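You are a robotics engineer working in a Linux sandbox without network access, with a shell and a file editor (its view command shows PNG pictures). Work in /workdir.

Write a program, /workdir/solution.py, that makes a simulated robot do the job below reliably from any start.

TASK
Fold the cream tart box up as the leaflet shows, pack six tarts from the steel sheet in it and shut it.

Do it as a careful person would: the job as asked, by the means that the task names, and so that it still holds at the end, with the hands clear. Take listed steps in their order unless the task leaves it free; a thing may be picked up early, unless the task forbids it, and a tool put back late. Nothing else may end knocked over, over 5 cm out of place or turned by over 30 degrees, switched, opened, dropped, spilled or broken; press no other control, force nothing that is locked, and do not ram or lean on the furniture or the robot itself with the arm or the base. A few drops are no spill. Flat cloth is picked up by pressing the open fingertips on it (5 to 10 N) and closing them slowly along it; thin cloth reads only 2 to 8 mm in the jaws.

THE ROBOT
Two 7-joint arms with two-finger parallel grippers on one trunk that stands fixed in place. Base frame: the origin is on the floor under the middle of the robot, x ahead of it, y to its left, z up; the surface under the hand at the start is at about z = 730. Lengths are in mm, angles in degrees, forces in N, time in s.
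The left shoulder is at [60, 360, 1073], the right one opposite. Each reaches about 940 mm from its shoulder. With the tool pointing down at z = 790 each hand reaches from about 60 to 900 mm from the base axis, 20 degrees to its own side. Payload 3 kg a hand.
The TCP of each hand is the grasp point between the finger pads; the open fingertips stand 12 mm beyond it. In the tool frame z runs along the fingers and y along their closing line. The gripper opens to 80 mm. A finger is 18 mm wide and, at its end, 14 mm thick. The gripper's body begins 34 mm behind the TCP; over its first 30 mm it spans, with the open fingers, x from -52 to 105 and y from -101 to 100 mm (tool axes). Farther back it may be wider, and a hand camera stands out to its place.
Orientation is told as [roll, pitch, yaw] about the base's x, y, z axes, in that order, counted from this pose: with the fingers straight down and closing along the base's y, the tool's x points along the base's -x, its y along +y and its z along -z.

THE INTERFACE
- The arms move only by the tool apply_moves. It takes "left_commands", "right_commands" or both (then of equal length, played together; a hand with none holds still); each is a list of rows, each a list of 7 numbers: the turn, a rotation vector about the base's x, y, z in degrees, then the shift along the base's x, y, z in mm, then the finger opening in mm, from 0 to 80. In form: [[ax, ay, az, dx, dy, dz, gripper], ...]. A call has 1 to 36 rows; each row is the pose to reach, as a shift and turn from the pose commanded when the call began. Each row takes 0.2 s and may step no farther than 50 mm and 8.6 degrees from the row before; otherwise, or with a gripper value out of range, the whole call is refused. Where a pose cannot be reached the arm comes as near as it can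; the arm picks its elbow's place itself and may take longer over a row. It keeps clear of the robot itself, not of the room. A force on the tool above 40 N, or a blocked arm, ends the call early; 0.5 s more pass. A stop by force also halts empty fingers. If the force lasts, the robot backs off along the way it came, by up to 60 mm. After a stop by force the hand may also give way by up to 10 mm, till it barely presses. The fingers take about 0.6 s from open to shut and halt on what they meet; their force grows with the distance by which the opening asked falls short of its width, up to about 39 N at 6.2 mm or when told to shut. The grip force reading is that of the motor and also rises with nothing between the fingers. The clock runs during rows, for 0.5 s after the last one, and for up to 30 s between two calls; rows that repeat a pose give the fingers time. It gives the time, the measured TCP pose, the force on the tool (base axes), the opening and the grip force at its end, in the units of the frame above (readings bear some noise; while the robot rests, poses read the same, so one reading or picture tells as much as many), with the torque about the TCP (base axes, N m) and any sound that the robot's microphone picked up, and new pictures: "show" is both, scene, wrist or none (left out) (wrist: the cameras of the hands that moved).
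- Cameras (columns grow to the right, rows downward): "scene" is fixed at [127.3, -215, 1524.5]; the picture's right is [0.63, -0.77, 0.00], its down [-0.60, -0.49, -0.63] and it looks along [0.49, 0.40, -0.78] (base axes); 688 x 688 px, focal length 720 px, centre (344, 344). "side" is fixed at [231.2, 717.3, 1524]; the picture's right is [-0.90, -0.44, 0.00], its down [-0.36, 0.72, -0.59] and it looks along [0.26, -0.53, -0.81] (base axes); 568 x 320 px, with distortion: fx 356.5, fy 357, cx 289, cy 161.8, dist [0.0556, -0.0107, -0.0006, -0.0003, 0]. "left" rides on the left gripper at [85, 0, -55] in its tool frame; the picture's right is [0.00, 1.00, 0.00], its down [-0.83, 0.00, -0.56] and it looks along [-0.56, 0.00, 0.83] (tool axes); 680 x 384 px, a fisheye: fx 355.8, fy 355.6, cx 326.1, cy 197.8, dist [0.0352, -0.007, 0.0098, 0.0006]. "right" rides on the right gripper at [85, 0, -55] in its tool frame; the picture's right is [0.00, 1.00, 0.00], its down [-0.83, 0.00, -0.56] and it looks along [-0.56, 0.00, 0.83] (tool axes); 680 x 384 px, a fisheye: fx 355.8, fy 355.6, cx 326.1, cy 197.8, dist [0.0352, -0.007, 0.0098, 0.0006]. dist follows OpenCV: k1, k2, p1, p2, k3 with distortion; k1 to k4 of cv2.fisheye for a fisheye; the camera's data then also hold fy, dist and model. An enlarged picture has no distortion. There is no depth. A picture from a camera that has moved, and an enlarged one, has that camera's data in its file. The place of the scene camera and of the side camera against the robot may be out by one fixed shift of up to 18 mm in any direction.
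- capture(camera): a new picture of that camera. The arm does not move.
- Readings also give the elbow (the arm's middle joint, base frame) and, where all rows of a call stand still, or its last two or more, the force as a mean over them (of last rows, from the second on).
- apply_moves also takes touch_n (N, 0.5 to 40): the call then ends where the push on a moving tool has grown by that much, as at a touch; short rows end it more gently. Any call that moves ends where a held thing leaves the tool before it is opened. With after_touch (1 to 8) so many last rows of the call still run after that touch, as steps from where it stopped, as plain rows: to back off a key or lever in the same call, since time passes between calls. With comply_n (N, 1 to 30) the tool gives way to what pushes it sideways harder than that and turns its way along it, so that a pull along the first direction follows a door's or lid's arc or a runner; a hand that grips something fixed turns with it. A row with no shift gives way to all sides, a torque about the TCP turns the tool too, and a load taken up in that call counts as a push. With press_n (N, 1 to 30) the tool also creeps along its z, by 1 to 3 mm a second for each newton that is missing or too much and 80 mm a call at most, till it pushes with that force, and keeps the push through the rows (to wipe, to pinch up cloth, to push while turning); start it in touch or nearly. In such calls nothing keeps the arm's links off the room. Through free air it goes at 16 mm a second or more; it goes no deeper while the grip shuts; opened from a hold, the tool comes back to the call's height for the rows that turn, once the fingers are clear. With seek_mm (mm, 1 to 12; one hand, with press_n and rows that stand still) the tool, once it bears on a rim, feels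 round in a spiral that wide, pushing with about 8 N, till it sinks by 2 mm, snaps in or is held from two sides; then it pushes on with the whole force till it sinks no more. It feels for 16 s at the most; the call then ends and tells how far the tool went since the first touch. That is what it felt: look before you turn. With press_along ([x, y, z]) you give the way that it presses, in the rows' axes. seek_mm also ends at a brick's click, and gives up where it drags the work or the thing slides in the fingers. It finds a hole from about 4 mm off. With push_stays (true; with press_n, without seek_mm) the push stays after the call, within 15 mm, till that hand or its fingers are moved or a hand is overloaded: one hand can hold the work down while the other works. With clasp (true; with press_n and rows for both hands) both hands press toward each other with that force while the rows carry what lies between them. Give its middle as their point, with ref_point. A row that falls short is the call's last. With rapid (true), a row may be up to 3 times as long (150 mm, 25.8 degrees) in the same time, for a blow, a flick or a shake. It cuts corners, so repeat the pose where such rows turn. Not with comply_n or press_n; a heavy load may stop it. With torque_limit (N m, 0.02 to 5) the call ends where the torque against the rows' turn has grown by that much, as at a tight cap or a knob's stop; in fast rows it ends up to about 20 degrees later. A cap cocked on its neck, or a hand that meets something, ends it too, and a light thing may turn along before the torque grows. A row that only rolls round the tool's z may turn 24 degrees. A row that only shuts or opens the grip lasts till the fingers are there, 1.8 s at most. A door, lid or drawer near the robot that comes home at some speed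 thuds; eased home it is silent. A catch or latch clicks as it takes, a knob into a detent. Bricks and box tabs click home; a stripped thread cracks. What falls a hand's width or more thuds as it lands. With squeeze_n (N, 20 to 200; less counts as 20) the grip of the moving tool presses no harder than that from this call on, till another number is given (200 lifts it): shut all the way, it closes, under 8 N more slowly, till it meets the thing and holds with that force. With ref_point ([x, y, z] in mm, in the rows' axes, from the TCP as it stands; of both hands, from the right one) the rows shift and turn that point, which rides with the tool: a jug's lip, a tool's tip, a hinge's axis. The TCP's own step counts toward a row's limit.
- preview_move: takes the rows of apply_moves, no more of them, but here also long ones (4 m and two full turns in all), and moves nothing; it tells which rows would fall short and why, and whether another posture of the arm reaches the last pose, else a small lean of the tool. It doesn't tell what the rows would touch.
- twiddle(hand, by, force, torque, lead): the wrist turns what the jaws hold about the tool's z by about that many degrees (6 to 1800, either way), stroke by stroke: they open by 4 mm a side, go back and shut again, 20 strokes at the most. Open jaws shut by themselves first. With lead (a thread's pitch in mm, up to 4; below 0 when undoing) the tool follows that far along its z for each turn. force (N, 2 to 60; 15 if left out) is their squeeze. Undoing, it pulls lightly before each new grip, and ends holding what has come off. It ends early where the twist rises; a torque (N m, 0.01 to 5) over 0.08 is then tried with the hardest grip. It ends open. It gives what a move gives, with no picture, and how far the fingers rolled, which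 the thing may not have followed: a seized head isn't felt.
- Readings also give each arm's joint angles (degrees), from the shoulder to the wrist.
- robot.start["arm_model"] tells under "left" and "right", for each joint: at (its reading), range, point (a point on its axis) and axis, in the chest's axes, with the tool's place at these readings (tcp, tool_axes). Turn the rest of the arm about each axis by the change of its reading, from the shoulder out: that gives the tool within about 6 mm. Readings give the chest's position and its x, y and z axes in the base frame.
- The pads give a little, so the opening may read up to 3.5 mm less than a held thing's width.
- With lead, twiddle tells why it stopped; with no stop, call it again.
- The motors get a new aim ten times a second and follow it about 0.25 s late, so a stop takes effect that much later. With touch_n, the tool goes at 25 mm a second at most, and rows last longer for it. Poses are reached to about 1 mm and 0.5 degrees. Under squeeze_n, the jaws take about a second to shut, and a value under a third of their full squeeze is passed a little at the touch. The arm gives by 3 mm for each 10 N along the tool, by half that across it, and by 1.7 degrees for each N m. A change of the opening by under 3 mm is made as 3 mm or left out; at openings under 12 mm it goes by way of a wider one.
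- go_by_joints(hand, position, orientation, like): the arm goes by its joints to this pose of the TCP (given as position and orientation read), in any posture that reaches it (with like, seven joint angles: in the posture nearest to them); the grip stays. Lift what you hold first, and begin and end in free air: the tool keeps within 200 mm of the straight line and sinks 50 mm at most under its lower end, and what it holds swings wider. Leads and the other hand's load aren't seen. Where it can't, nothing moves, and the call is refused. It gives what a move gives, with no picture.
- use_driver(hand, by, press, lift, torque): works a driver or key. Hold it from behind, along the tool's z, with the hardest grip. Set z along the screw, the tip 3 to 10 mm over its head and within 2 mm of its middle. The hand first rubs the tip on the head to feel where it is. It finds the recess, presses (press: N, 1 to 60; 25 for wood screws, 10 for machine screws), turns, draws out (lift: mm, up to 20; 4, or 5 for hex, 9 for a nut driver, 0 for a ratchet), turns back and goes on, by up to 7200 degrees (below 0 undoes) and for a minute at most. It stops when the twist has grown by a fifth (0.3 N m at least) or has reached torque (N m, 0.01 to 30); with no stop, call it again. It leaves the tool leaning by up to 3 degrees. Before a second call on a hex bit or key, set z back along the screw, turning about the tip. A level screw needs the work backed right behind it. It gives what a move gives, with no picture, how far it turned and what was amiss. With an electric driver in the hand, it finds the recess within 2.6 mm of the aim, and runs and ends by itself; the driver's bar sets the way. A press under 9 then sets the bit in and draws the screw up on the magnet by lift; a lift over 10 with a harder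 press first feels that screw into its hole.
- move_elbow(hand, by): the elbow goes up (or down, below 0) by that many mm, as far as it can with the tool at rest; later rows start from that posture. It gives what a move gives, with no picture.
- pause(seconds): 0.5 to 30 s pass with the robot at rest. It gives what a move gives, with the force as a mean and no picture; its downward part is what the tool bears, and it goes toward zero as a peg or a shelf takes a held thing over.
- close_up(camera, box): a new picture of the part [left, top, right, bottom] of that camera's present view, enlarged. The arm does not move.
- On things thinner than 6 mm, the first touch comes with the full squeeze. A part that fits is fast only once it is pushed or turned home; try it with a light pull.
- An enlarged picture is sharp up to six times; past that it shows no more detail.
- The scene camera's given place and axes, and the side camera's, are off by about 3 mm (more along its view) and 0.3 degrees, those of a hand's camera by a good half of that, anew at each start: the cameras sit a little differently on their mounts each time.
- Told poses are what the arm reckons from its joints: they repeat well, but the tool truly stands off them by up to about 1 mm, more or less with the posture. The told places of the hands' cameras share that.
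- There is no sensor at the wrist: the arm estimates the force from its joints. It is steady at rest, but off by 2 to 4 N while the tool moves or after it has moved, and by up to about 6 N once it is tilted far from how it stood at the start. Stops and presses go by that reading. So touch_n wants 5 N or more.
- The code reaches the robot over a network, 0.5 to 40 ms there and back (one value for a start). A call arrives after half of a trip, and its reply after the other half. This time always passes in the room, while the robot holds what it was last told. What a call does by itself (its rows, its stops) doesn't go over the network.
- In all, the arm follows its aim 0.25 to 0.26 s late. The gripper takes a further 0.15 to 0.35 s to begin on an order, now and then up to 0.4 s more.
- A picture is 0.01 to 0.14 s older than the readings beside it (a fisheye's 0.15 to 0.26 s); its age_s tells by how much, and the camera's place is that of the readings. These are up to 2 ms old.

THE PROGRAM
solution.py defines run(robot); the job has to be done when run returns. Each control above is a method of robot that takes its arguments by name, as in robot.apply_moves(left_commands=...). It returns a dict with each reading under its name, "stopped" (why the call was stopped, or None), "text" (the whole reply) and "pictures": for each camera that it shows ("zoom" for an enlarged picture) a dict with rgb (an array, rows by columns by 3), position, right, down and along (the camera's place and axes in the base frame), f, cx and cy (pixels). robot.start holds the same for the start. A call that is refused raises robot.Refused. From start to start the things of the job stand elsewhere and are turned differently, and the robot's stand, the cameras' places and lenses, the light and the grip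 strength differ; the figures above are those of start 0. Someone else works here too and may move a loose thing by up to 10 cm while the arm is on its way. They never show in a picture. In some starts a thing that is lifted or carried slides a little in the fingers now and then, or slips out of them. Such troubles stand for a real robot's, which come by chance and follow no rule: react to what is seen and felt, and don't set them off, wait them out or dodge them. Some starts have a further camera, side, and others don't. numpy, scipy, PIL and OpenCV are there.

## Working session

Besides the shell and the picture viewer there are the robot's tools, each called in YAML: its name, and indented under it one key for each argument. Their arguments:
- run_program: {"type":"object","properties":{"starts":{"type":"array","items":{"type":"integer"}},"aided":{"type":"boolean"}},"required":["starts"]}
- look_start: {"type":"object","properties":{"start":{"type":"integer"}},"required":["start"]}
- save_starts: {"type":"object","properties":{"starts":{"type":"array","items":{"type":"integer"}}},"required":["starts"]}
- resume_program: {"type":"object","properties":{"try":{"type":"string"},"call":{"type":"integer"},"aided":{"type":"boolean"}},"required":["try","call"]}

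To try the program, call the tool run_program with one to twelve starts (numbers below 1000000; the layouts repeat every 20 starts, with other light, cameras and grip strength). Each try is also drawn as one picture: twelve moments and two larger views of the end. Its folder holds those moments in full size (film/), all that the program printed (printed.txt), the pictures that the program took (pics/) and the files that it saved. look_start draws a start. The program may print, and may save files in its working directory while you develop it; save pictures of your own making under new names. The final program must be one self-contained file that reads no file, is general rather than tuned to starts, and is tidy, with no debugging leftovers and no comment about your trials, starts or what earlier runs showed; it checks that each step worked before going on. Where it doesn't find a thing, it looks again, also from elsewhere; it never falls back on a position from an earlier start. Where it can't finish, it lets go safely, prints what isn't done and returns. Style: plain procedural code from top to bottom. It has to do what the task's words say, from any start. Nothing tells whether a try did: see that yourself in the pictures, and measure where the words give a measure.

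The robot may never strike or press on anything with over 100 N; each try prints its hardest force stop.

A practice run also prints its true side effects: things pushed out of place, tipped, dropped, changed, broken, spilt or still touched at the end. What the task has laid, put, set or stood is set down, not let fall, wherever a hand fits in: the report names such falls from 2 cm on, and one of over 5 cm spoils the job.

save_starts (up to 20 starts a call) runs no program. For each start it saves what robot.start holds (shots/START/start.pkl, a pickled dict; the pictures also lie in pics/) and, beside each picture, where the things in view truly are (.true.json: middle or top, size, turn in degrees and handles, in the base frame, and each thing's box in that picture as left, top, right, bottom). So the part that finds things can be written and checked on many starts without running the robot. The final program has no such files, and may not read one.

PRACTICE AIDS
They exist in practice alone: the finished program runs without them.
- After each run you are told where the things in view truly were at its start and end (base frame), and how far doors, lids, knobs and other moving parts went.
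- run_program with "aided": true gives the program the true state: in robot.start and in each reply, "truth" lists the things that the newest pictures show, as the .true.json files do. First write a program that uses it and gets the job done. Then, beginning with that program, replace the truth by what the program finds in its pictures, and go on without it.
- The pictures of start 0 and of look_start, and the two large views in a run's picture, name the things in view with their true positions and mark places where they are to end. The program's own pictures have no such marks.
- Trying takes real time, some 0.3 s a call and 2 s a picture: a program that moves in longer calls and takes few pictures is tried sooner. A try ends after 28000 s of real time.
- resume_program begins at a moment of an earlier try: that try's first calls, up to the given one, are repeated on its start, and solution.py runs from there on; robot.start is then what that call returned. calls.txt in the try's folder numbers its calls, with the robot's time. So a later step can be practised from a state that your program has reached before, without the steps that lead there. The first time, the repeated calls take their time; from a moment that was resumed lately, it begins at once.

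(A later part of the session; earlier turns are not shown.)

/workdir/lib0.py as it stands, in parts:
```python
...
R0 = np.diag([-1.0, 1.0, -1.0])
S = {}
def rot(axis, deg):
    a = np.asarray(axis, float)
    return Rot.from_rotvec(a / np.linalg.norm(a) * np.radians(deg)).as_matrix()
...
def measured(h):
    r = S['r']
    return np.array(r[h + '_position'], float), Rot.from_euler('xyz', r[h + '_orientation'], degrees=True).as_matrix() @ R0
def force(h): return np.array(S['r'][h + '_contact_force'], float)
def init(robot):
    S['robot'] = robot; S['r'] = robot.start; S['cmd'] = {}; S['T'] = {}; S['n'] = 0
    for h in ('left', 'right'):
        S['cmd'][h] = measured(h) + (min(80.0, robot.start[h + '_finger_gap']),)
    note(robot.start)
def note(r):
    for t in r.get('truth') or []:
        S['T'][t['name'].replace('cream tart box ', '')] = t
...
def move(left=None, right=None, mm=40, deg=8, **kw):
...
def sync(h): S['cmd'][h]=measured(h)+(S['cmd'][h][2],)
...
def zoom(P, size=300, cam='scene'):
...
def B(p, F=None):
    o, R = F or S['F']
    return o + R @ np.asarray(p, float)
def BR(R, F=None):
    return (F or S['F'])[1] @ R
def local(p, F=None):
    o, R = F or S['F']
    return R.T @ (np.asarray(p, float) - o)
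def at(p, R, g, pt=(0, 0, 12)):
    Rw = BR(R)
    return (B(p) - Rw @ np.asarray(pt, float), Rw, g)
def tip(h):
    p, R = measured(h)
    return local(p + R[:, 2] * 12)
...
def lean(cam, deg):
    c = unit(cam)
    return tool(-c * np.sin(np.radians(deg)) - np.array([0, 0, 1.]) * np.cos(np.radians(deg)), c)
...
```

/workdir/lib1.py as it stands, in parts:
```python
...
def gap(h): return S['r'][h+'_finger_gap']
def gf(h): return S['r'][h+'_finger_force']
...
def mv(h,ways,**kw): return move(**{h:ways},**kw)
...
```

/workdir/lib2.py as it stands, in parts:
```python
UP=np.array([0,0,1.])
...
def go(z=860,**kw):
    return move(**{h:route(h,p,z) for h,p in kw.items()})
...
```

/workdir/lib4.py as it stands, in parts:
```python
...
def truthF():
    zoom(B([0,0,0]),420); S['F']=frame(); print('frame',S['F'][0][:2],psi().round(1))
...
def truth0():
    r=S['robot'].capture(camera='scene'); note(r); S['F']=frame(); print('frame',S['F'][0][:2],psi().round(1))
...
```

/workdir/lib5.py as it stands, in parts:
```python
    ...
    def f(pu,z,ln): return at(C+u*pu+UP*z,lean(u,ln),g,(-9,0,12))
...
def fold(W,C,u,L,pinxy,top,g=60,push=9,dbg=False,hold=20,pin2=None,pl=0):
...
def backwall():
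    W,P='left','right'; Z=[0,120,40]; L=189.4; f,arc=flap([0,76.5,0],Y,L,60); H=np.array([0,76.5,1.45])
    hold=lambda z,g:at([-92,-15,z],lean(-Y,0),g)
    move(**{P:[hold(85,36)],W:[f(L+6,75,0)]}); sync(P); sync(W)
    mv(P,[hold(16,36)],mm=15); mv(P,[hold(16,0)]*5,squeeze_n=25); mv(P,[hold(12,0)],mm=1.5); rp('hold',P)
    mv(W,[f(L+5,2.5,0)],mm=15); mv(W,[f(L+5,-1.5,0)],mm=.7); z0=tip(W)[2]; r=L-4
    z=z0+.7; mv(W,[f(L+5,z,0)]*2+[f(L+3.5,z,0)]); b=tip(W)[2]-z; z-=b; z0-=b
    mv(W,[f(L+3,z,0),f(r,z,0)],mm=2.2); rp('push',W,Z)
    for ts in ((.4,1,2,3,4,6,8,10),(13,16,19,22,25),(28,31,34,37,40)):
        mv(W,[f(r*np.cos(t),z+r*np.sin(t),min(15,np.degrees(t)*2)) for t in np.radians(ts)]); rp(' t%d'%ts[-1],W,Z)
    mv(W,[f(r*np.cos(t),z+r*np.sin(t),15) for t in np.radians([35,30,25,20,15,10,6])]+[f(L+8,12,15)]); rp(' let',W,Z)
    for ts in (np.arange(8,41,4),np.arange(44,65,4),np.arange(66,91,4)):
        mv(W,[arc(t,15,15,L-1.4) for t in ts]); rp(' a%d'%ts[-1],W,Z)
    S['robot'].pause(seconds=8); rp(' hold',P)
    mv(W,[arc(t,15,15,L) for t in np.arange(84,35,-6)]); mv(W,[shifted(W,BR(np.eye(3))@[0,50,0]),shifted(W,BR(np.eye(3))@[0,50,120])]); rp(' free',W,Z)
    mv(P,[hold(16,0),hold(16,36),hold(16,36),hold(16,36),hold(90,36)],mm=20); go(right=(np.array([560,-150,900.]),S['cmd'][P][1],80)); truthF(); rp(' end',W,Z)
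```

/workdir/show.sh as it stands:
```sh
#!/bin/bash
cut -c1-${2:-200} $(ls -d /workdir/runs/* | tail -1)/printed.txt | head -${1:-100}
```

resume_program:
  try: "052_start6"
  call: 334
  aided: true

```text
start 6: the program ran to its end; ended at 606 s after 33 calls; force stops 0; side effects: none; picture: runs/053_start6/film.png
truly, at the start (base frame, mm): cream tart box middle [495.0, 252.0, 731.0], turned 2.0 degrees; tart middle [569.0, -103.0, 744.0], turned -48.0 degrees; cream tart box inside top [495.0, 253.0, 733.0], turned 2.0 degrees; tart middle [506.0, -19.0, 744.0], turned 27.0 degrees; tart middle [579.0, -29.0, 744.0], turned -23.0 degrees; tart middle [651.0, -39.0, 744.0], turned -73.0 degrees; tart middle [496.0, -93.0, 744.0], turned 2.0 degrees; tart middle [641.0, -113.0, 744.0], turned -98.0 degrees; steel sheet middle [574.0, -66.0, 734.0], turned 82.0 degrees; cream tart box right back ear middle [605.0, 354.0, 731.0], turned to 0.0 degrees (shut 90.0, open 0.0); cream tart box back wall middle [491.0, 351.0, 731.0], turned to -0.0 degrees (shut 90.0, open 0.0); cream tart box right lid wing middle [592.0, 451.0, 731.0], turned to 0.0 degrees (shut 90.0, open 0.0); basket middle [555.0, -325.0, 748.0], turned -90.0 degrees; cream tart box right side middle [609.0, 256.0, 731.0], turned to 0.0 degrees (shut 90.0, open 0.0); cream tart box lid middle [488.0, 445.0, 731.0], turned to 0.0 degrees (shut 90.0, open 0.0); leaflet middle [848.0, 227.0, 863.0], turned -92.0 degrees
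truly, at the end (base frame, mm): cream tart box middle [482.0, 166.0, 731.0], turned 0.0 degrees; tart middle [569.0, -103.0, 744.0], turned -48.0 degrees; cream tart box inside top [483.0, 167.0, 733.0], turned 0.0 degrees; tart middle [506.0, -19.0, 744.0], turned 27.0 degrees; tart middle [579.0, -29.0, 744.0], turned -23.0 degrees; tart middle [651.0, -39.0, 744.0], turned -73.0 degrees; tart middle [496.0, -93.0, 744.0], turned 2.0 degrees; tart middle [641.0, -113.0, 744.0], turned -98.0 degrees; cream tart box lid flap middle [484.0, 369.0, 866.0], turned to 99.4 degrees (shut 90.0, open 0.0); steel sheet middle [574.0, -66.0, 734.0], turned 82.0 degrees; cream tart box lid middle [484.0, 332.0, 805.0], turned to 10.7 degrees (shut 90.0, open 0.0); cream tart box left lid wing middle [397.0, 323.0, 820.0], turned to 89.0 degrees (shut 90.0, open 0.0); cream tart box right lid wing middle [570.0, 322.0, 820.0], turned to 91.4 degrees (shut 90.0, open 0.0); basket middle [555.0, -325.0, 748.0], turned -90.0 degrees; cream tart box wall top middle [482.0, 92.0, 777.0], turned to 77.9 degrees (shut 90.0, open 0.0); cream tart box back wall middle [483.0, 261.0, 744.0], turned to 33.0 degrees (shut 90.0, open 0.0)
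truly, parts that move: cream tart box right back ear turns from 90 (shut) to 0 (open) degrees: 0 at the start, 0 to 82 on the way, 82 at the end; cream tart box back wall turns from 90 (shut) to 0 (open) degrees: -0 at the start, -0.1 to 33.4 on the way, 33 at the end; cream tart box right lid wing turns from 90 (shut) to 0 (open) degrees: 0 at the start, 0 to 153.1 on the way, 91.4 at the end; cream tart box right side turns from 90 (shut) to 0 (open) degrees: 0 at the start, 0 to 90.1 on the way, 89.2 at the end; cream tart box lid turns from 90 (shut) to 0 (open) degrees: 0 at the start, 0 to 28.4 on the way, 10.7 at the end; cream tart box left lid wing turns from 90 (shut) to 0 (open) degrees: 89.2 at the start, 89 to 89.2 on the way, 89 at the end; cream tart box lid flap turns from 90 (shut) to 0 (open) degrees: 0.3 at the start, 0.3 to 165.8 on the way, 99.4 at the end; cream tart box left back ear turns from 90 (shut) to 0 (open) degrees: 82.5 at the start, 82.4 to 88.2 on the way, 84.7 at the end
frame [482. 166.] 0.0
hold[4] F[-0.6 -0.5 8.2] dp[0.5 1.1 4.3] do[ 0.1 -0.3 -0.3] g2.8/22.3
push[8] F[ 0.1 7.5 -0.3] dp[0.2 2.4 0.3] do[ 0.  0. -0.1] g59.5/0.2 |[ 1 -1] t0 lidflap=99 Lbackear=82 Rbackear=82
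 t10[10] F[1.4 5. 0.9] dp[0. 1.2 1.2] do[ 0. -0. -0.3] g59.5/0.2 |[ 1 -2] t0 lidflap=99 lid=6 Lbackear=82 Rbackear=82
 t25[12] F[ 0.8 3.9 -0.4] dp[-0.4 0.9 -0. ] do[-0.1 0. -0.2] g59.5/0.1 |[ 1 -1] t0 lidflap=99 lid=14 Lbackear=82 Rbackear=82
 t40[14] F[-1.4 1.6 0.2] dp[-0.4 -0.  0.4] do[-0.1 0.1 -0.2] g59.8/0.6 |[ 1 -1] t0 lidflap=99 lid=21 Lbackear=82 Rbackear=82
 let[16] F[-1.1 0.6 0.5] dp[-0.1 -0.2 -0.4] do[-0.2 0.1 -0.2] g59.8/0.1 |[ 1 -1] t0 lidflap=99 lid=3 Lbackear=82 Rbackear=82
 a40[18] F[0.3 3.3 1.4] dp[-0.5 0.5 0. ] do[-0.1 0.1 -0.3] g59.8/0.0 |[ 1 -1] t0 lidflap=99 lid=23 Lbackear=82 Rbackear=82
 a64[20] F[ 0.3 1.7 -0.4] dp[-0.3 -0.2 0.4] do[-0.1 0. -0.2] g59.8/0.0 |[ 2 -1] t0 lidflap=99 lid=28 Lbackear=85 Rbackear=82
 a90[22] F[0.8 0.3 0.2] dp[-0.7 -0.4 0.4] do[-0.1 0.1 -0.2] g59.8/0.1 |[ 2 -1] t0 lidflap=99 lid=27 Lbackear=88 Rbackear=82
 hold[23] F[ 0.3 -1.4 8.8] dp[1.1 1.1 4.2] do[ 0.2 -0.3 -0.5] g2.8/22.5
 free[25] F[ 0. -0.2 -0.5] dp[-0.8 -0.4 0.2] do[-0.1 -0.1 -0.1] g59.8/0.1 |[1 0] t0 lidflap=99 lid=10 backwall=33 Lbackear=84 Rbackear=82
frame [482. 166.] 0.0
 end[29] F[-0.4 0.6 0.4] dp[-0.6 -0.6 0.3] do[-0.2 0.1 -0.1] g59.8/0.1 |[0 0] t0 lidflap=99 lid=10 backwall=33 Lbackear=84 Rbackear=82
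```

```bash
cd /workdir; cat >> lib5.py <<'E'
def rq(tag,h):
    for c in ('scene','side'): note(S['robot'].capture(camera=c))
    t=S['T']['cream tart box']
    snd=[l for l in S['r']['text'].split('\n') if 'sound' in l or 'click' in l or 'heard' in l or 'micro' in l]
    print(tag,'F',S['F'][1].T@force(h),'tip',tip(h),local(t['centre'])[:2].round(),'t',t['tilt'],' '.join('%s=%.0f'%(n.replace('left ','L').replace('right ','R').replace(' ',''),S['T'][n]['now']) for n in S['only']),snd,(S['r']['stopped'] or '')[:40])
def lidpose(phi,ln=15,s=20,g=60,dz=0):
    b=np.radians(np.interp(phi,[44,98,130,180],[33,70,90,90])); t=np.radians(phi); d=max(t,np.radians(90-ln))
    y=76.5+45*np.cos(b)+143*np.cos(t)+1.45*np.sin(t)-s*np.cos(d); z=1.45+45*np.sin(b)+143*np.sin(t)-1.45*np.cos(t)-s*np.sin(d)
    return at([0,y,z+dz],lean(Y,ln),g,(-9,0,12))
def shut():
    W,P='left','right'
    hold=lambda z:at([0,-76,z],lean(-Y,30),60)
    go(**{P:hold(110)}); mv(P,[hold(55)],mm=15); mv(P,[hold(45)],mm=1.5); rq('hold',P)
    p=lidpose(30); go(**{W:p},z=900)
    mv(W,[lidpose(t) for t in np.arange(35,101,5)]); rq('100',W)
    mv(W,[lidpose(t) for t in np.arange(105,126,5)]); rq('125',W)
    mv(P,[at([0,-110,70],lean(-Y,30),60),at([0,-220,130],lean(-Y,0),60)],mm=25); rq('away',W)
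    for ts in ((130,135,140,145,150),(154,158,161,163),(165,167,169),(171,173,175),(177,179,180)):
        mv(W,[lidpose(t,min(15,180-t)) for t in ts]); rq('%d'%ts[-1],W)
    mv(W,[lidpose(180,0,dz=-3)],mm=1); rq('press',W); S['robot'].pause(seconds=10)
    mv(W,[lidpose(180,0,dz=10)],mm=3); rq('up10',W)
    mv(W,[lidpose(180,0,dz=40),lidpose(180,0,dz=140)],mm=10); rq('up',W)
    S['robot'].pause(seconds=10); rq('later',W)
E
cat > e23.py <<'E'
def run(robot):
    init(robot); truth0(); S['only']=['lid flap','lid','back wall','left lid wing','right lid wing']
    shut()
E
./mk.sh lib0.py lib1.py lib2.py lib3.py lib4.py lib5.py e23.py; tail -1 runs/053_start6/calls.txt
```

```text
367 606.5 s close_up
```

resume_program:
  try: "053_start6"
  call: 367
  aided: true

```text
start 6: the program ran to its end; ended at 656 s after 44 calls; force stops 0; side effects: none; picture: runs/054_start6/film.png
truly, at the start (base frame, mm): cream tart box middle [495.0, 252.0, 731.0], turned 2.0 degrees; tart middle [569.0, -103.0, 744.0], turned -48.0 degrees; cream tart box inside top [495.0, 253.0, 733.0], turned 2.0 degrees; tart middle [506.0, -19.0, 744.0], turned 27.0 degrees; tart middle [579.0, -29.0, 744.0], turned -23.0 degrees; tart middle [651.0, -39.0, 744.0], turned -73.0 degrees; tart middle [496.0, -93.0, 744.0], turned 2.0 degrees; tart middle [641.0, -113.0, 744.0], turned -98.0 degrees; steel sheet middle [574.0, -66.0, 734.0], turned 82.0 degrees; cream tart box right back ear middle [605.0, 354.0, 731.0], turned to 0.0 degrees (shut 90.0, open 0.0); cream tart box back wall middle [491.0, 351.0, 731.0], turned to -0.0 degrees (shut 90.0, open 0.0); cream tart box right lid wing middle [592.0, 451.0, 731.0], turned to 0.0 degrees (shut 90.0, open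 0.0); basket middle [555.0, -325.0, 748.0], turned -90.0 degrees; cream tart box right side middle [609.0, 256.0, 731.0], turned to 0.0 degrees (shut 90.0, open 0.0); cream tart box lid middle [488.0, 445.0, 731.0], turned to 0.0 degrees (shut 90.0, open 0.0); leaflet middle [848.0, 227.0, 863.0], turned -92.0 degrees
truly, at the end (base frame, mm): cream tart box middle [482.0, 105.0, 731.0], turned 0.0 degrees; tart middle [569.0, -105.0, 744.0], turned -47.0 degrees; cream tart box inside top [482.0, 107.0, 733.0], turned 0.0 degrees; tart middle [506.0, -22.0, 744.0], turned 28.0 degrees; tart middle [578.0, -31.0, 744.0], turned -22.0 degrees; tart middle [651.0, -40.0, 744.0], turned -72.0 degrees; tart middle [497.0, -95.0, 744.0], turned 3.0 degrees; tart middle [642.0, -114.0, 744.0], turned -97.0 degrees; cream tart box lid flap middle [482.0, 147.0, 894.0], turned to 99.1 degrees (shut 90.0, open 0.0); cream tart box lid middle [482.0, 186.0, 835.0], turned to 56.4 degrees (shut 90.0, open 0.0); cream tart box wall top middle [482.0, 31.0, 777.0], turned to 79.3 degrees (shut 90.0, open 0.0); cream tart box right lid wing middle [568.0, 169.0, 832.0], turned to 91.3 degrees (shut 90.0, open 0.0); cream tart box left lid wing middle [394.0, 168.0, 832.0], turned to 89.0 degrees (shut 90.0, open 0.0); cream tart box front wall middle [482.0, 28.0, 754.0], turned to 89.5 degrees (shut 90.0, open 0.0); cream tart box inner wall middle [482.0, 35.0, 756.0], turned to 99.7 degrees (shut 90.0, open 0.0); steel sheet middle [574.0, -69.0, 734.0], turned 83.0 degrees
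truly, parts that move: cream tart box right back ear turns from 90 (shut) to 0 (open) degrees: 0 at the start, 0 to 90 on the way, 89.4 at the end; cream tart box back wall turns from 90 (shut) to 0 (open) degrees: -0 at the start, -0 to 90.6 on the way, 87.4 at the end; cream tart box right lid wing turns from 90 (shut) to 0 (open) degrees: 0 at the start, 0 to 91.4 on the way, 91.3 at the end; cream tart box right side turns from 90 (shut) to 0 (open) degrees: 0 at the start, 0 to 88.6 on the way, 88.6 at the end; cream tart box lid turns from 90 (shut) to 0 (open) degrees: 0 at the start, 0 to 92.3 on the way, 56.4 at the end; cream tart box lid flap turns from 90 (shut) to 0 (open) degrees: 99.3 at the start, 99.1 to 99.7 on the way, 99.1 at the end; cream tart box left back ear turns from 90 (shut) to 0 (open) degrees: 82.4 at the start, 82.4 to 90 on the way, 89.4 at the end; cream tart box left lid wing turns from 90 (shut) to 0 (open) degrees: 89.1 at the start, 89 to 89.1 on the way, 89 at the end
frame [482. 166.] 0.0
hold F [-2.3 -0.2  9.2] tip [  0.5 -75.3  48.8] [1. 0.] t 0 lidflap=99 lid=11 backwall=33 Llidwing=89 Rlidwing=91 [] 
100 F [-0.8  1.6  0.7] tip [ -0.4  80.  163. ] [1. 0.] t 0 lidflap=99 lid=22 backwall=33 Llidwing=89 Rlidwing=91 [] 
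125 F [-0.1  1.4  1.6] tip [ -0.3  19.2 145.1] [1. 0.] t 1 lidflap=99 lid=33 backwall=33 Llidwing=89 Rlidwing=91 [] 
away F [-0.7  0.5  0.2] tip [ -0.6  18.8 145. ] [  1. -59.] t 0 lidflap=99 lid=20 backwall=79 Llidwing=89 Rlidwing=91 [] 
150 F [-0.8  1.2  3.3] tip [ -0.3 -20.2 107.4] [  0. -61.] t 0 lidflap=99 lid=36 backwall=91 Llidwing=89 Rlidwing=91 [] 
163 F [-0.8 -0.3  2.9] tip [ -0.  -31.4  81.8] [  0. -61.] t 0 lidflap=99 lid=57 backwall=90 Llidwing=89 Rlidwing=91 [] 
169 F [-0.1 -0.4  2.7] tip [  0.  -34.6  69.8] [  0. -61.] t 0 lidflap=99 lid=68 backwall=90 Llidwing=89 Rlidwing=91 [] 
175 F [0.1 1.  2. ] tip [ -0.3 -36.5  58.4] [  0. -59.] t 0 lidflap=99 lid=80 backwall=90 Llidwing=89 Rlidwing=91 [] 
180 F [ 0.1 -1.   3. ] tip [  0.  -36.9  47.9] [  0. -58.] t 0 lidflap=99 lid=90 backwall=90 Llidwing=89 Rlidwing=91 [] 
press F [-0.3  0.6  4.2] tip [ -0.2 -37.   45.7] [  0. -58.] t 0 lidflap=99 lid=92 backwall=90 Llidwing=89 Rlidwing=91 [] 
up10 F [1.  0.2 1.4] tip [  0.1 -36.5  57.6] [  0. -60.] t 0 lidflap=99 lid=84 backwall=87 Llidwing=89 Rlidwing=91 [] 
up F [-0.7 -0.2 -0.6] tip [ -0.1 -36.5 187.5] [  0. -61.] t 0 lidflap=99 lid=56 backwall=87 Llidwing=89 Rlidwing=91 [] 
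later F [-0.7 -0.2 -0.6] tip [ -0.1 -36.5 187.5] [  0. -61.] t 0 lidflap=99 lid=56 backwall=87 Llidwing=89 Rlidwing=91 []
```

```bash
cd /workdir; sed -n 303,316p runs/052_start6/calls.txt | tr '\n' ';'; cat >> lib5.py <<'E'
def tarts(targets):
    h='right'; r=S['robot'].capture(camera='scene')
    T=[t['centre'] for t in r['truth'] if t['name']=='tart']; print(T)
    spots=[(-52,30,-45),(0,30,45),(52,30,45),(-52,-26,45),(0,-26,45),(52,-26,45)]
    for c,(x,y,a),g in zip(sorted(T,key=lambda c:-c[1]),spots,targets):
        R=BR(rot(UP,a)@lean(-Y,0)); P=lambda z,g:(np.array([c[0],c[1],730+z+12.]),R,g); Q=lambda z,g:(B([x,y,z+12]),R,g)
        go(**{h:P(60,60)},z=850); sync(h); mv(h,[P(8,60)],mm=15); mv(h,[P(8,48)]*3); s='%.1f/%.1f'%(gap(h),gf(h)); mv(h,[P(8,g)]*5); s+=' g%.1f: %.1f/%.1f'%(g,gap(h),gf(h))
        mv(h,[P(14,g)],mm=3); mv(h,[P(90,g)],mm=15); s+=' up %.1f/%.1f F%s'%(gap(h),gf(h),force(h))
        mv(h,[Q(90,g)],mm=25); mv(h,[Q(12,g)],mm=15); mv(h,[Q(7,g)],mm=2); s+=' dn %.1f/%.1f %s'%(gap(h),gf(h),(S['r']['stopped'] or '')[:50])
        mv(h,[Q(7,48)]*4); mv(h,[Q(90,48)],mm=15); print(s)
    go(right=(np.array([560,-150,900.]),rot(UP,90)@R0,80)); r=S['robot'].capture(camera='scene')
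    print([local(t['centre']).round() for t in r['truth'] if t['name']=='tart'])
E
cat > e24.py <<'E'
def run(robot):
    init(robot); truth0(); S['only']=['lid flap','lid','back wall']
    fold('left',[0,264.5,0],Y,36.5,(0,145),116,g=60,dbg=False,hold=12,pl=8)
    truthF()
    backwall()
    go(left=at([0,330,200],lean(Y,0),60))
    tarts([42,41,40,39,38,36])
E
./mk.sh lib0.py lib1.py lib2.py lib3.py lib4.py lib5.py e24.py
```

```text
303 505.1 s apply_moves;304 505.1 s close_up;305 508.4 s apply_moves;306 510.4 s go_by_joints;307 513.4 s apply_moves;308 514.4 s go_by_joints;309 516.0 s apply_moves;310 517.6 s apply_moves;311 519.5 s apply_moves;312 521.0 s apply_moves;313 522.8 s apply_moves;314 523.9 s apply_moves;315 525.8 s apply_moves;316 529.0 s apply_moves;
```

resume_program:
  try: "052_start6"
  call: 308
  aided: true

```text
start 6: the program ran to its end; ended at 728 s after 123 calls; force stops 1, the hardest at 40 N; side effects: none; picture: runs/055_start6/film.png
truly, at the start (base frame, mm): cream tart box middle [495.0, 252.0, 731.0], turned 2.0 degrees; tart middle [569.0, -103.0, 744.0], turned -48.0 degrees; cream tart box inside top [495.0, 253.0, 733.0], turned 2.0 degrees; tart middle [506.0, -19.0, 744.0], turned 27.0 degrees; tart middle [579.0, -29.0, 744.0], turned -23.0 degrees; tart middle [651.0, -39.0, 744.0], turned -73.0 degrees; tart middle [496.0, -93.0, 744.0], turned 2.0 degrees; tart middle [641.0, -113.0, 744.0], turned -98.0 degrees; steel sheet middle [574.0, -66.0, 734.0], turned 82.0 degrees; cream tart box right back ear middle [605.0, 354.0, 731.0], turned to 0.0 degrees (shut 90.0, open 0.0); cream tart box back wall middle [491.0, 351.0, 731.0], turned to -0.0 degrees (shut 90.0, open 0.0); cream tart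 box right lid wing middle [592.0, 451.0, 731.0], turned to 0.0 degrees (shut 90.0, open 0.0); basket middle [555.0, -325.0, 748.0], turned -90.0 degrees; cream tart box right side middle [609.0, 256.0, 731.0], turned to 0.0 degrees (shut 90.0, open 0.0); cream tart box lid middle [488.0, 445.0, 731.0], turned to 0.0 degrees (shut 90.0, open 0.0); leaflet middle [848.0, 227.0, 863.0], turned -92.0 degrees
truly, at the end (base frame, mm): cream tart box middle [483.0, 170.0, 731.0], turned 0.0 degrees; tart middle [535.0, 200.0, 743.0], turned -73.0 degrees; cream tart box inside top [483.0, 171.0, 733.0], turned 0.0 degrees; tart middle [431.0, 143.0, 743.0], turned 3.0 degrees; tart middle [485.0, 145.0, 743.0], turned -46.0 degrees; tart middle [534.0, 145.0, 743.0], turned -97.0 degrees; tart middle [581.0, -26.0, 744.0], turned -25.0 degrees; tart middle [506.0, -19.0, 744.0], turned 25.0 degrees; steel sheet middle [574.0, -66.0, 734.0], turned 82.0 degrees; cream tart box lid flap middle [482.0, 451.0, 738.0], turned to 19.8 degrees (shut 90.0, open 0.0); basket middle [555.0, -325.0, 748.0], turned -90.0 degrees; cream tart box left lid wing middle [395.0, 366.0, 749.0], turned to 89.0 degrees (shut 90.0, open 0.0); cream tart box lid middle [483.0, 363.0, 732.0], turned to 0.0 degrees (shut 90.0, open 0.0); cream tart box right lid wing middle [569.0, 366.0, 749.0], turned to 91.3 degrees (shut 90.0, open 0.0); cream tart box wall top middle [483.0, 96.0, 777.0], turned to 78.0 degrees (shut 90.0, open 0.0); cream tart box front wall middle [483.0, 93.0, 754.0], turned to 89.5 degrees (shut 90.0, open 0.0)
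truly, parts that move: cream tart box right back ear turns from 90 (shut) to 0 (open) degrees: 0 at the start, 0 to 82 on the way, 81.9 at the end; cream tart box back wall turns from 90 (shut) to 0 (open) degrees: -0 at the start, -0.1 to -0 on the way, 0 at the end; cream tart box right lid wing turns from 90 (shut) to 0 (open) degrees: 0 at the start, 0 to 153.1 on the way, 91.3 at the end; cream tart box right side turns from 90 (shut) to 0 (open) degrees: 0 at the start, 0 to 90.1 on the way, 88.6 at the end; cream tart box lid turns from 90 (shut) to 0 (open) degrees: 0 at the start, -0.5 to 0.1 on the way, 0 at the end; cream tart box left lid wing turns from 90 (shut) to 0 (open) degrees: 89.2 at the start, 89 to 89.2 on the way, 89 at the end; cream tart box lid flap turns from 90 (shut) to 0 (open) degrees: 0.3 at the start, 0.2 to 111 on the way, 19.8 at the end; cream tart box left back ear turns from 90 (shut) to 0 (open) degrees: 82.5 at the start, 82.4 to 82.5 on the way, 82.4 at the end
1 0. -0.2] dp[ 0.4 0.1 -0.1] do[-0.1 -0.1 0.2] g59.8/0.1 |[ 1 -1] t0 lidflap=65 
frame [481. 170.] 0.0
hold[22] F[-0.3 -2.  6.5] dp[0.6 0.7 3.8] do[-0.5 0.4 0.1] g2.8/21.7
RESYNC left [ 0.1  0.  33.1] stopped in row 5 (left hand): the force on the tool passed its limit at 40 N (the readings are from after the stop); the commanded pose is now the measured one []
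push[27] F[-0.2 2.4 3. ] dp[0.3 0.6 0.7] do[ 0.3 -0. -0.1] g59.8/0.1 |[0 0] t0 lidflap=2 
 t10[29] F[ 0.4 0. -0.6] dp[-0.2 -0.1 0.4] do[ 0.3 0.1 -0. ] g59.8/0.0 |[0 0] t0 lidflap=19 
 t25[31] F[-0.3 -0.8 1.1] dp[0. 0.1 0.1] do[ 0.3 0.1 -0. ] g59.8/0.1 |[0 0] t0 lidflap=19 
 t40[33] F[-0.8 0.7 -0.1] dp[-0.8 -0.1 0.3] do[ 0.3 0.1 -0. ] g59.8/0.0 |[0 0] t0 lidflap=19 
 let[35] F[-0.5 -1.1 1.9] dp[ 0.2 -0.2 0.1] do[ 0.2 0.1 -0.1] g59.8/0.1 |[1 1] t0 lidflap=8 
 a40[37] F[-0.8 0.4 0.6] dp[-0.3 0.5 -0.3] do[ 0.3 0.1 -0. ] g59.8/0.0 |[0 0] t0 lidflap=19 
 a64[39] F[-0.1 0.5 0.3] dp[-0.5 -0.2 0.1] do[ 0.3 0.1 -0. ] g59.8/0.0 |[0 0] t0 lidflap=19 
 a90[41] F[0. 1.1 0.4] dp[0. 0.5 0.6] do[ 0.3 0.1 -0. ] g59.8/0.0 |[0 0] t0 lidflap=19 
 hold[42] F[-0.8 -0.6 -0.1] dp[-0.2 0.1 0.1] do[-0.1 -0.  0. ] g2.8/21.6
 free[44] F[ 0.  0.9 -0.7] dp[-0.5 0.4 0.3] do[ 0.3 -0. -0.1] g59.8/0.0 |[0 0] t0 lidflap=19 
frame [480. 170.] 0.0
 end[48] F[-0.9 -0.1 0.8] dp[0.1 0.2 0.3] do[ 0.2 0.1 -0.1] g59.8/0.0 |[0 0] t0 lidflap=19 
[[569.0, -103.0, 744.0], [506.0, -19.0, 744.0], [579.0, -29.0, 744.0], [651.0, -39.0, 744.0], [496.0, -93.0, 744.0], [641.0, -113.0, 744.0]]
47.6/0.3 g42.0: 42.0/0.5 up 41.6/0.1 F[ 0.5  0.5 -1.8] dn 41.6/0.2 
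47.6/0.1 g41.0: 40.9/0.4 up 40.6/0.0 F[ 0.3  0.1 -1.8] dn 40.6/0.0 
RESYNC right [-0.1  0.4 -0.3] stopped in row 5 (right hand): the held thing left the tool; the commanded pose is now the measured one []
47.6/0.1 g40.0: 40.2/0.6 up 40.2/0.4 F[ 1.1 -0.7 -1.3] dn 40.2/0.3 
RESYNC right [0.2 0.1 0.1] stopped in row 5 (right hand): the held thing left the tool; the commanded pose is now the measured one []
47.9/0.0 g39.0: 39.2/0.6 up 39.2/1.3 F[ 0.9  0.9 -2. ] dn 39.2/0.9 
RESYNC right [0.4 0.3 0.1] stopped in row 5 (right hand): the held thing left the tool; the commanded pose is now the measured one []
48.3/0.2 g38.0: 37.8/1.9 up 37.8/1.1 F[ 0.6  1.4 -4.2] dn 37.8/2.0 
47.9/0.1 g36.0: 36.4/3.5 up 36.4/3.2 F[ 0.1  0.8 -2.3] dn 36.4/3.1 
[array([55., 30., 13.]), array([-49., -27.,  13.]), array([  5., -25.,  13.]), array([ 54., -25.,  13.]), array([ 101., -196.,   14.]), array([  26., -189.,   14.])]
```

```bash
cd /workdir; ./show.sh 10 200
```

```text
frame [480. 171.] 0.0
pin[3] F[-2.1 -4.5 14.2] dp[ 1.4 1.2 10.7] do[ 0.2 -0. -0. ] g79.8/0.1
z0 0.5001644930308657 [-0.7  0.2  5.7]
bias -0.3 true z 1.6
push[7] F[ 0.1 19.7 -0.7] dp[0.4 7.4 0.6] do[ 0.9 -0.1 0.2] g59.8/0.1
 45[8] F[-1.8 16.3 7.3] dp[0.7 7.1 4.4] do[ 0.6 -0.2 0.1] g59.8/0.0 |[ 3 -3] t0 lidflap=37 
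 60[11] F[0.2 8.1 3.4] dp[0.6 3.2 2.1] do[ 0.5 -0.1 0. ] g59.8/0.0
 top[12] F[-0.8 4.  2. ] dp[0. 1.6 1.3] do[ 0.4 -0.1 0. ] g59.8/0.1 |[ 3 -1] t0 lidflap=111 
 free[16] F[ 0.1 0. -0.2] dp[ 0.4 0.1 -0.1] do[-0.1 -0.1 0.2] g59.8/0.1 |[ 1 -1] t0 lidflap=65 
frame [481. 170.] 0.0
```

```bash
cd /workdir; sed -n 320,333p runs/055_start6/calls.txt | tr '\n' ';'; python3 - <<'E'
s=open('lib5.py').read()
s=s.replace("move(**{P:[hold(85,36)],W:[f(L+6,75,0)]}); sync(P); sync(W)\n    mv(P,[hold(16,36)]","move(**{P:[hold(85,36)],W:[f(L+26,75,0)]}); sync(P); sync(W)\n    mv(P,[hold(16,36)]")
s=s.replace("mv(W,[f(L+5,2.5,0)],mm=15); mv(W,[f(L+5,-1.5,0)],mm=.7); z0=tip(W)[2]; r=L-4\n    z=z0+.7; mv(W,[f(L+5,z,0)]*2+[f(L+3.5,z,0)]); b=tip(W)[2]-z; z-=b; z0-=b\n    mv(W,[f(L+3,z,0),f(r,z,0)],mm=2.2)",
"mv(W,[f(L+26,2.5,0)],mm=15); mv(W,[f(L+26,-1.5,0)],mm=.7); z0=tip(W)[2]; r=L-4\n    z=z0+1.2; mv(W,[f(L+26,z,0)]*2+[f(L+5,z,0)],mm=6); b=tip(W)[2]-z; z-=b; z0-=b\n    mv(W,[f(L+3,z,0),f(r,z,0)],mm=2.2)")
s=s.replace("15) for t in np.radians([35,30,25,20,15,10,6])]+[f(L+8,12,15)])","15) for t in np.radians([35,30,25,20,15,10,6])]+[f(L+14,12,15)])")
open('lib5.py','w').write(s)
E
cat > e24.py <<'E'
def run(robot):
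    init(robot); truth0(); S['only']=['lid flap','lid','back wall']
    backwall()
    go(left=at([0,330,200],lean(Y,0),60))
    tarts([36,36,35,35,34,33])
    go(right=at([0,-76,110],lean(-Y,35),60)); mv('right',[at([0,-76,58],lean(-Y,35),60)],mm=15)
    zoom(B([0,-100,100]),300); zoom(B([0,-100,100]),300,'side')
E
./mk.sh lib0.py lib1.py lib2.py lib3.py lib4.py lib5.py e24.py
```

```text
320 531.7 s apply_moves;321 534.7 s apply_moves;322 537.8 s apply_moves;323 550.3 s pause;324 550.4 s close_up;325 552.9 s apply_moves;326 554.0 s apply_moves;327 555.4 s apply_moves;328 555.4 s close_up;329 555.4 s close_up;330 557.0 s apply_moves;331 558.5 s apply_moves;332 560.4 s apply_moves;333 561.6 s apply_moves;
```

resume_program:
  try: "055_start6"
  call: 329
  aided: true

```text
start 6: the program ran to its end; ended at 724 s after 108 calls; force stops 0; side effects: tart broken; picture: runs/056_start6/film.png
truly, at the start (base frame, mm): cream tart box middle [495.0, 252.0, 731.0], turned 2.0 degrees; tart middle [569.0, -103.0, 744.0], turned -48.0 degrees; cream tart box inside top [495.0, 253.0, 733.0], turned 2.0 degrees; tart middle [506.0, -19.0, 744.0], turned 27.0 degrees; tart middle [579.0, -29.0, 744.0], turned -23.0 degrees; tart middle [651.0, -39.0, 744.0], turned -73.0 degrees; tart middle [496.0, -93.0, 744.0], turned 2.0 degrees; tart middle [641.0, -113.0, 744.0], turned -98.0 degrees; steel sheet middle [574.0, -66.0, 734.0], turned 82.0 degrees; cream tart box right back ear middle [605.0, 354.0, 731.0], turned to 0.0 degrees (shut 90.0, open 0.0); cream tart box back wall middle [491.0, 351.0, 731.0], turned to -0.0 degrees (shut 90.0, open 0.0); cream tart box right lid wing middle [592.0, 451.0, 731.0], turned to 0.0 degrees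 (shut 90.0, open 0.0); basket middle [555.0, -325.0, 748.0], turned -90.0 degrees; cream tart box right side middle [609.0, 256.0, 731.0], turned to 0.0 degrees (shut 90.0, open 0.0); cream tart box lid middle [488.0, 445.0, 731.0], turned to 0.0 degrees (shut 90.0, open 0.0); leaflet middle [848.0, 227.0, 863.0], turned -92.0 degrees
truly, at the end (base frame, mm): cream tart box middle [484.0, 169.0, 731.0], turned 0.0 degrees; tart middle [431.0, 199.0, 743.0], turned 27.0 degrees; cream tart box inside top [484.0, 171.0, 733.0], turned 0.0 degrees; tart middle [486.0, 199.0, 743.0], turned -23.0 degrees; tart middle [432.0, 142.0, 743.0], turned 2.0 degrees; tart middle [485.0, 144.0, 743.0], turned -47.0 degrees; tart middle [536.0, 144.0, 743.0], turned -98.0 degrees; tart middle [651.0, -39.0, 744.0], turned -72.0 degrees; cream tart box wall top middle [484.0, 96.0, 777.0], turned to 78.0 degrees (shut 90.0, open 0.0); cream tart box front wall middle [484.0, 92.0, 754.0], turned to 89.5 degrees (shut 90.0, open 0.0); cream tart box inner wall middle [484.0, 99.0, 756.0], turned to 100.9 degrees (shut 90.0, open 0.0); cream tart box left front ear middle [420.0, 96.0, 755.0], turned to 89.6 degrees (shut 90.0, open 0.0); cream tart box right front ear middle [547.0, 96.0, 755.0], turned to 89.6 degrees (shut 90.0, open 0.0); cream tart box left side middle [392.0, 169.0, 754.0], turned to 88.5 degrees (shut 90.0, open 0.0); cream tart box right side middle [576.0, 169.0, 754.0], turned to 88.5 degrees (shut 90.0, open 0.0); cream tart box lid flap middle [484.0, 389.0, 866.0], turned to 65.3 degrees (shut 90.0, open 0.0)
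truly, parts that move: cream tart box right back ear turns from 90 (shut) to 0 (open) degrees: 0 at the start, 0 to 83.6 on the way, 83.2 at the end; cream tart box back wall turns from 90 (shut) to 0 (open) degrees: -0 at the start, -0.1 to 37.4 on the way, 35.5 at the end; cream tart box right lid wing turns from 90 (shut) to 0 (open) degrees: 0 at the start, 0 to 91.4 on the way, 91.3 at the end; cream tart box right side turns from 90 (shut) to 0 (open) degrees: 0 at the start, 0 to 90.1 on the way, 88.5 at the end; cream tart box lid turns from 90 (shut) to 0 (open) degrees: 0 at the start, 0 to 17.1 on the way, 3.9 at the end; cream tart box wall top turns from 90 (shut) to 0 (open) degrees: 77.7 at the start, 77.7 to 78 on the way, 78 at the end; cream tart box inner wall turns from 90 (shut) to 0 (open) degrees: 101.2 at the start, 100.9 to 101.2 on the way, 100.9 at the end; cream tart box front wall turns from 90 (shut) to 0 (open) degrees: 89.5 at the start, 89.5 to 89.5 on the way, 89.5 at the end
frame [481. 170.] 0.0
hold[4] F[-0.9 0.3 8.7] dp[-0.1 0.  3.2] do[ 0.1 -0.1 0.1] g2.8/22.3
push[8] F[0.6 6.5 0.4] dp[0.1 2.8 0.6] do[ 0.1 -0.1 -0.1] g59.8/0.0 |[ 0 -1] t0 lidflap=93 
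 t10[10] F[1.3 5.7 1. ] dp[0.3 1.3 0.7] do[ 0.  0.2 -0.2] g59.8/0.1 |[ 0 -2] t0 lidflap=68 lid=6 
 t25[12] F[0.8 3.7 0.9] dp[0. 0.4 0.6] do[ 0.  0.2 -0.2] g59.8/0.0 |[ 0 -2] t0 lidflap=67 lid=14 
 t40[14] F[0.4 2.3 0.6] dp[-0.3 0.4 -0.4] do[ 0.  0.2 -0.3] g59.5/0.0 |[ 1 -1] t0 lidflap=65 lid=16 
 let[16] F[0. 0.6 0.6] dp[-0.2 -0.1 -0.5] do[-0.1 0.3 -0.3] g59.8/0.0 |[ 1 -1] t0 lidflap=65 lid=2 
 a40[18] F[-1.3 2.6 -0.2] dp[-0.5 0.5 0. ] do[ 0.  0.3 -0.2] g59.8/0.2 |[ 1 -1] t0 lidflap=65 lid=16 
 a64[20] F[-0.1 1.6 0. ] dp[-0.3 0.3 0.2] do[ 0.  0.2 -0.3] g59.8/0.0 |[ 1 -1] t0 lidflap=65 lid=17 
 a90[22] F[ 0.1 1.2 -0.5] dp[-0.2 0.6 -0.1] do[ 0.  0.3 -0.2] g59.8/0.0 |[ 1 -1] t0 lidflap=65 lid=15 
 hold[23] F[-0.5 0.4 7.9] dp[ 1.3 -0.1 2.9] do[ 0.2 -0.1 -0.1] g2.8/22.0
 free[25] F[-0.2 0.1 0.4] dp[-0.5 1. -0.1] do[-0. -0.1 -0.1] g59.8/0.1 |[1 0] t0 lidflap=65 lid=4 backwall=37
frame [481. 169.] 0.0
 end[29] F[-0.8 0.3 0. ] dp[-0.4 0.9 -0.4] do[-0.1 0.1 -0.1] g59.8/0.1 |[0 0] t0 lidflap=65 lid=4 backwall=37
[[569.0, -103.0, 744.0], [506.0, -19.0, 744.0], [579.0, -29.0, 744.0], [651.0, -39.0, 744.0], [496.0, -93.0, 744.0], [641.0, -113.0, 744.0]]
47.6/0.1 g36.0: 36.8/3.0 up 36.8/2.4 F[-0.9 -1.2 -2.9] dn 36.8/2.5 
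47.9/0.2 g36.0: 37.1/1.9 up 37.1/2.4 F[ 0.2 -0.4 -1.5] dn 37.1/2.5 
RESYNC right [ 0.   0.4 -0.1] stopped in row 5 (right hand): the held thing left the tool; the commanded pose is now the measured one []
47.9/0.2 g35.0: 34.6/0.2 up 35.3/0.0 F[ 0.8  1.5 -1.2] dn 34.6/0.2 
47.9/0.1 g35.0: 36.0/3.4 up 36.0/3.7 F[ 0.4 -0.4 -2.1] dn 36.0/3.4 
47.9/0.0 g34.0: 35.7/4.0 up 35.7/3.3 F[-0.5 -0.1 -1.4] dn 35.7/4.1 
47.6/0.1 g33.0: 34.3/5.2 up 34.3/5.9 F[-0.7  0.6 -1.9] dn 34.3/5.4 
[array([-50.,  30.,  13.]), array([ 5., 30., 13.]), array([-49., -27.,  13.]), array([  4., -25.,  13.]), array([ 55., -25.,  13.]), array([ 170., -208.,   14.])]
```

```bash
cd /workdir; ls runs/056_start6/pics | tail -12; python3 - <<'E'
from PIL import Image
import glob
f=sorted(glob.glob('runs/056_start6/pics/*zoom*.png'))[-2:]
print(f)
ims=[Image.open(x).convert('RGB') for x in f]
W=sum(i.width for i in ims); o=Image.new('RGB',(W,max(i.height for i in ims))); x=0
for i in ims: o.paste(i,(x,0)); x+=i.width
o.save('pics/a.png')
E
tail -3 runs/056_start6/calls.txt
```

```text
419_zoom.json
419_zoom.png
421_scene.json
421_scene.png
492_scene.json
492_scene.png
495_zoom.json
495_zoom.png
496_side.json
496_side.png
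497_zoom.json
497_zoom.png
['runs/056_start6/pics/495_zoom.png', 'runs/056_start6/pics/497_zoom.png']
435 724.3 s close_up
436 724.4 s capture
437 724.4 s close_up
```

View /workdir/pics/a.png

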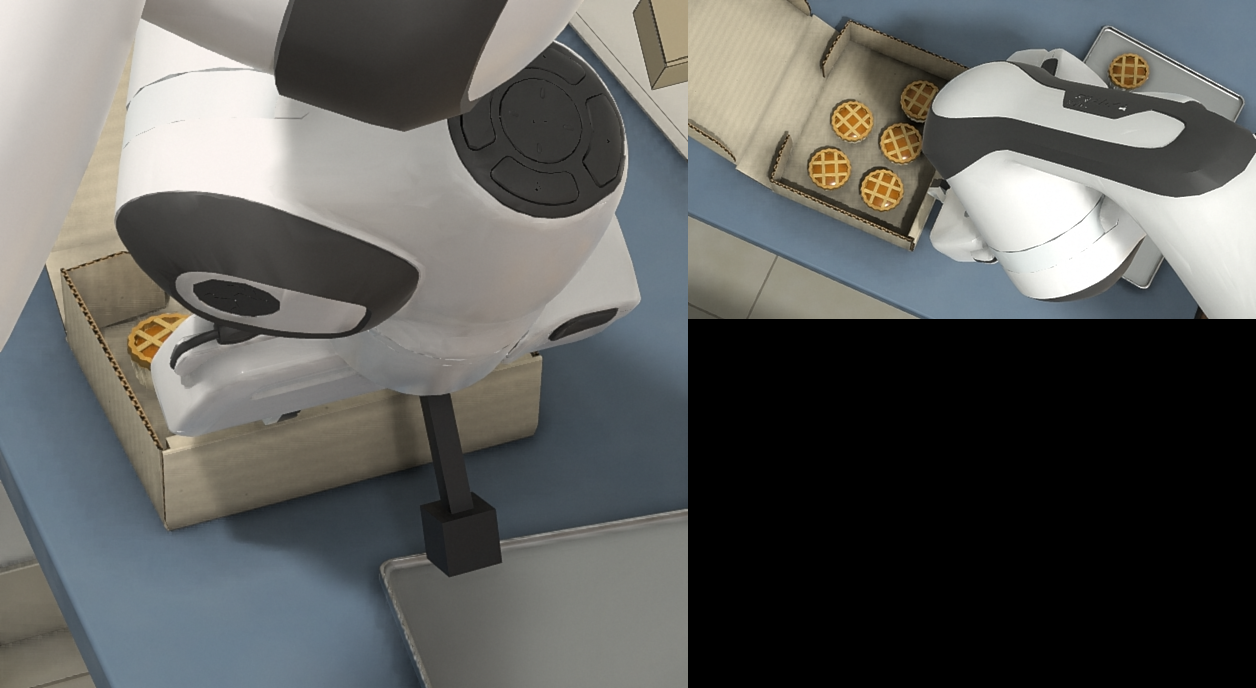

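```bash
cd /workdir; awk 'NR>=360 && NR<=400' runs/056_start6/calls.txt | tr '\n' ';'; cat > e25.py <<'E'
def run(robot):
    init(robot); truth0(); h='right'
    print(robot.start['text'][:1500])
    print(measured(h)[0],gap(h))
    p,R,g=S['cmd'][h]
    for g in (35,)*1:
        r=mv(h,[(p,R,g)]*5,show='wrist'); print(gap(h),gf(h),r['stopped'])
        print(r['text'][:1200])
E
./mk.sh lib0.py lib1.py lib2.py lib3.py lib4.py lib5.py e25.py
```

```text
360 599.9 s apply_moves;361 599.9 s close_up;362 600.0 s close_up;363 600.9 s apply_moves;364 600.9 s capture;365 603.1 s apply_moves;366 604.4 s apply_moves;367 605.9 s apply_moves;368 607.9 s apply_moves;369 608.8 s apply_moves;370 610.5 s apply_moves;371 613.1 s apply_moves;372 614.8 s apply_moves;373 615.9 s apply_moves;374 617.5 s apply_moves;375 619.2 s apply_moves;376 623.2 s apply_moves;377 624.5 s apply_moves;378 625.9 s apply_moves;379 627.8 s apply_moves;380 628.8 s apply_moves;381 630.6 s apply_moves;382 633.3 s apply_moves;383 635.0 s apply_moves;384 636.2 s apply_moves;385 637.9 s apply_moves;386 639.6 s apply_moves;387 642.4 s apply_moves;388 643.7 s apply_moves;389 645.2 s apply_moves;390 647.6 s apply_moves;391 649.2 s apply_moves;392 651.0 s apply_moves;393 653.7 s apply_moves;394 655.6 s apply_moves;395 656.7 s apply_moves;396 658.8 s apply_moves;397 660.6 s apply_moves;398 663.9 s apply_moves;399 665.2 s apply_moves;400 666.6 s apply_moves;
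```

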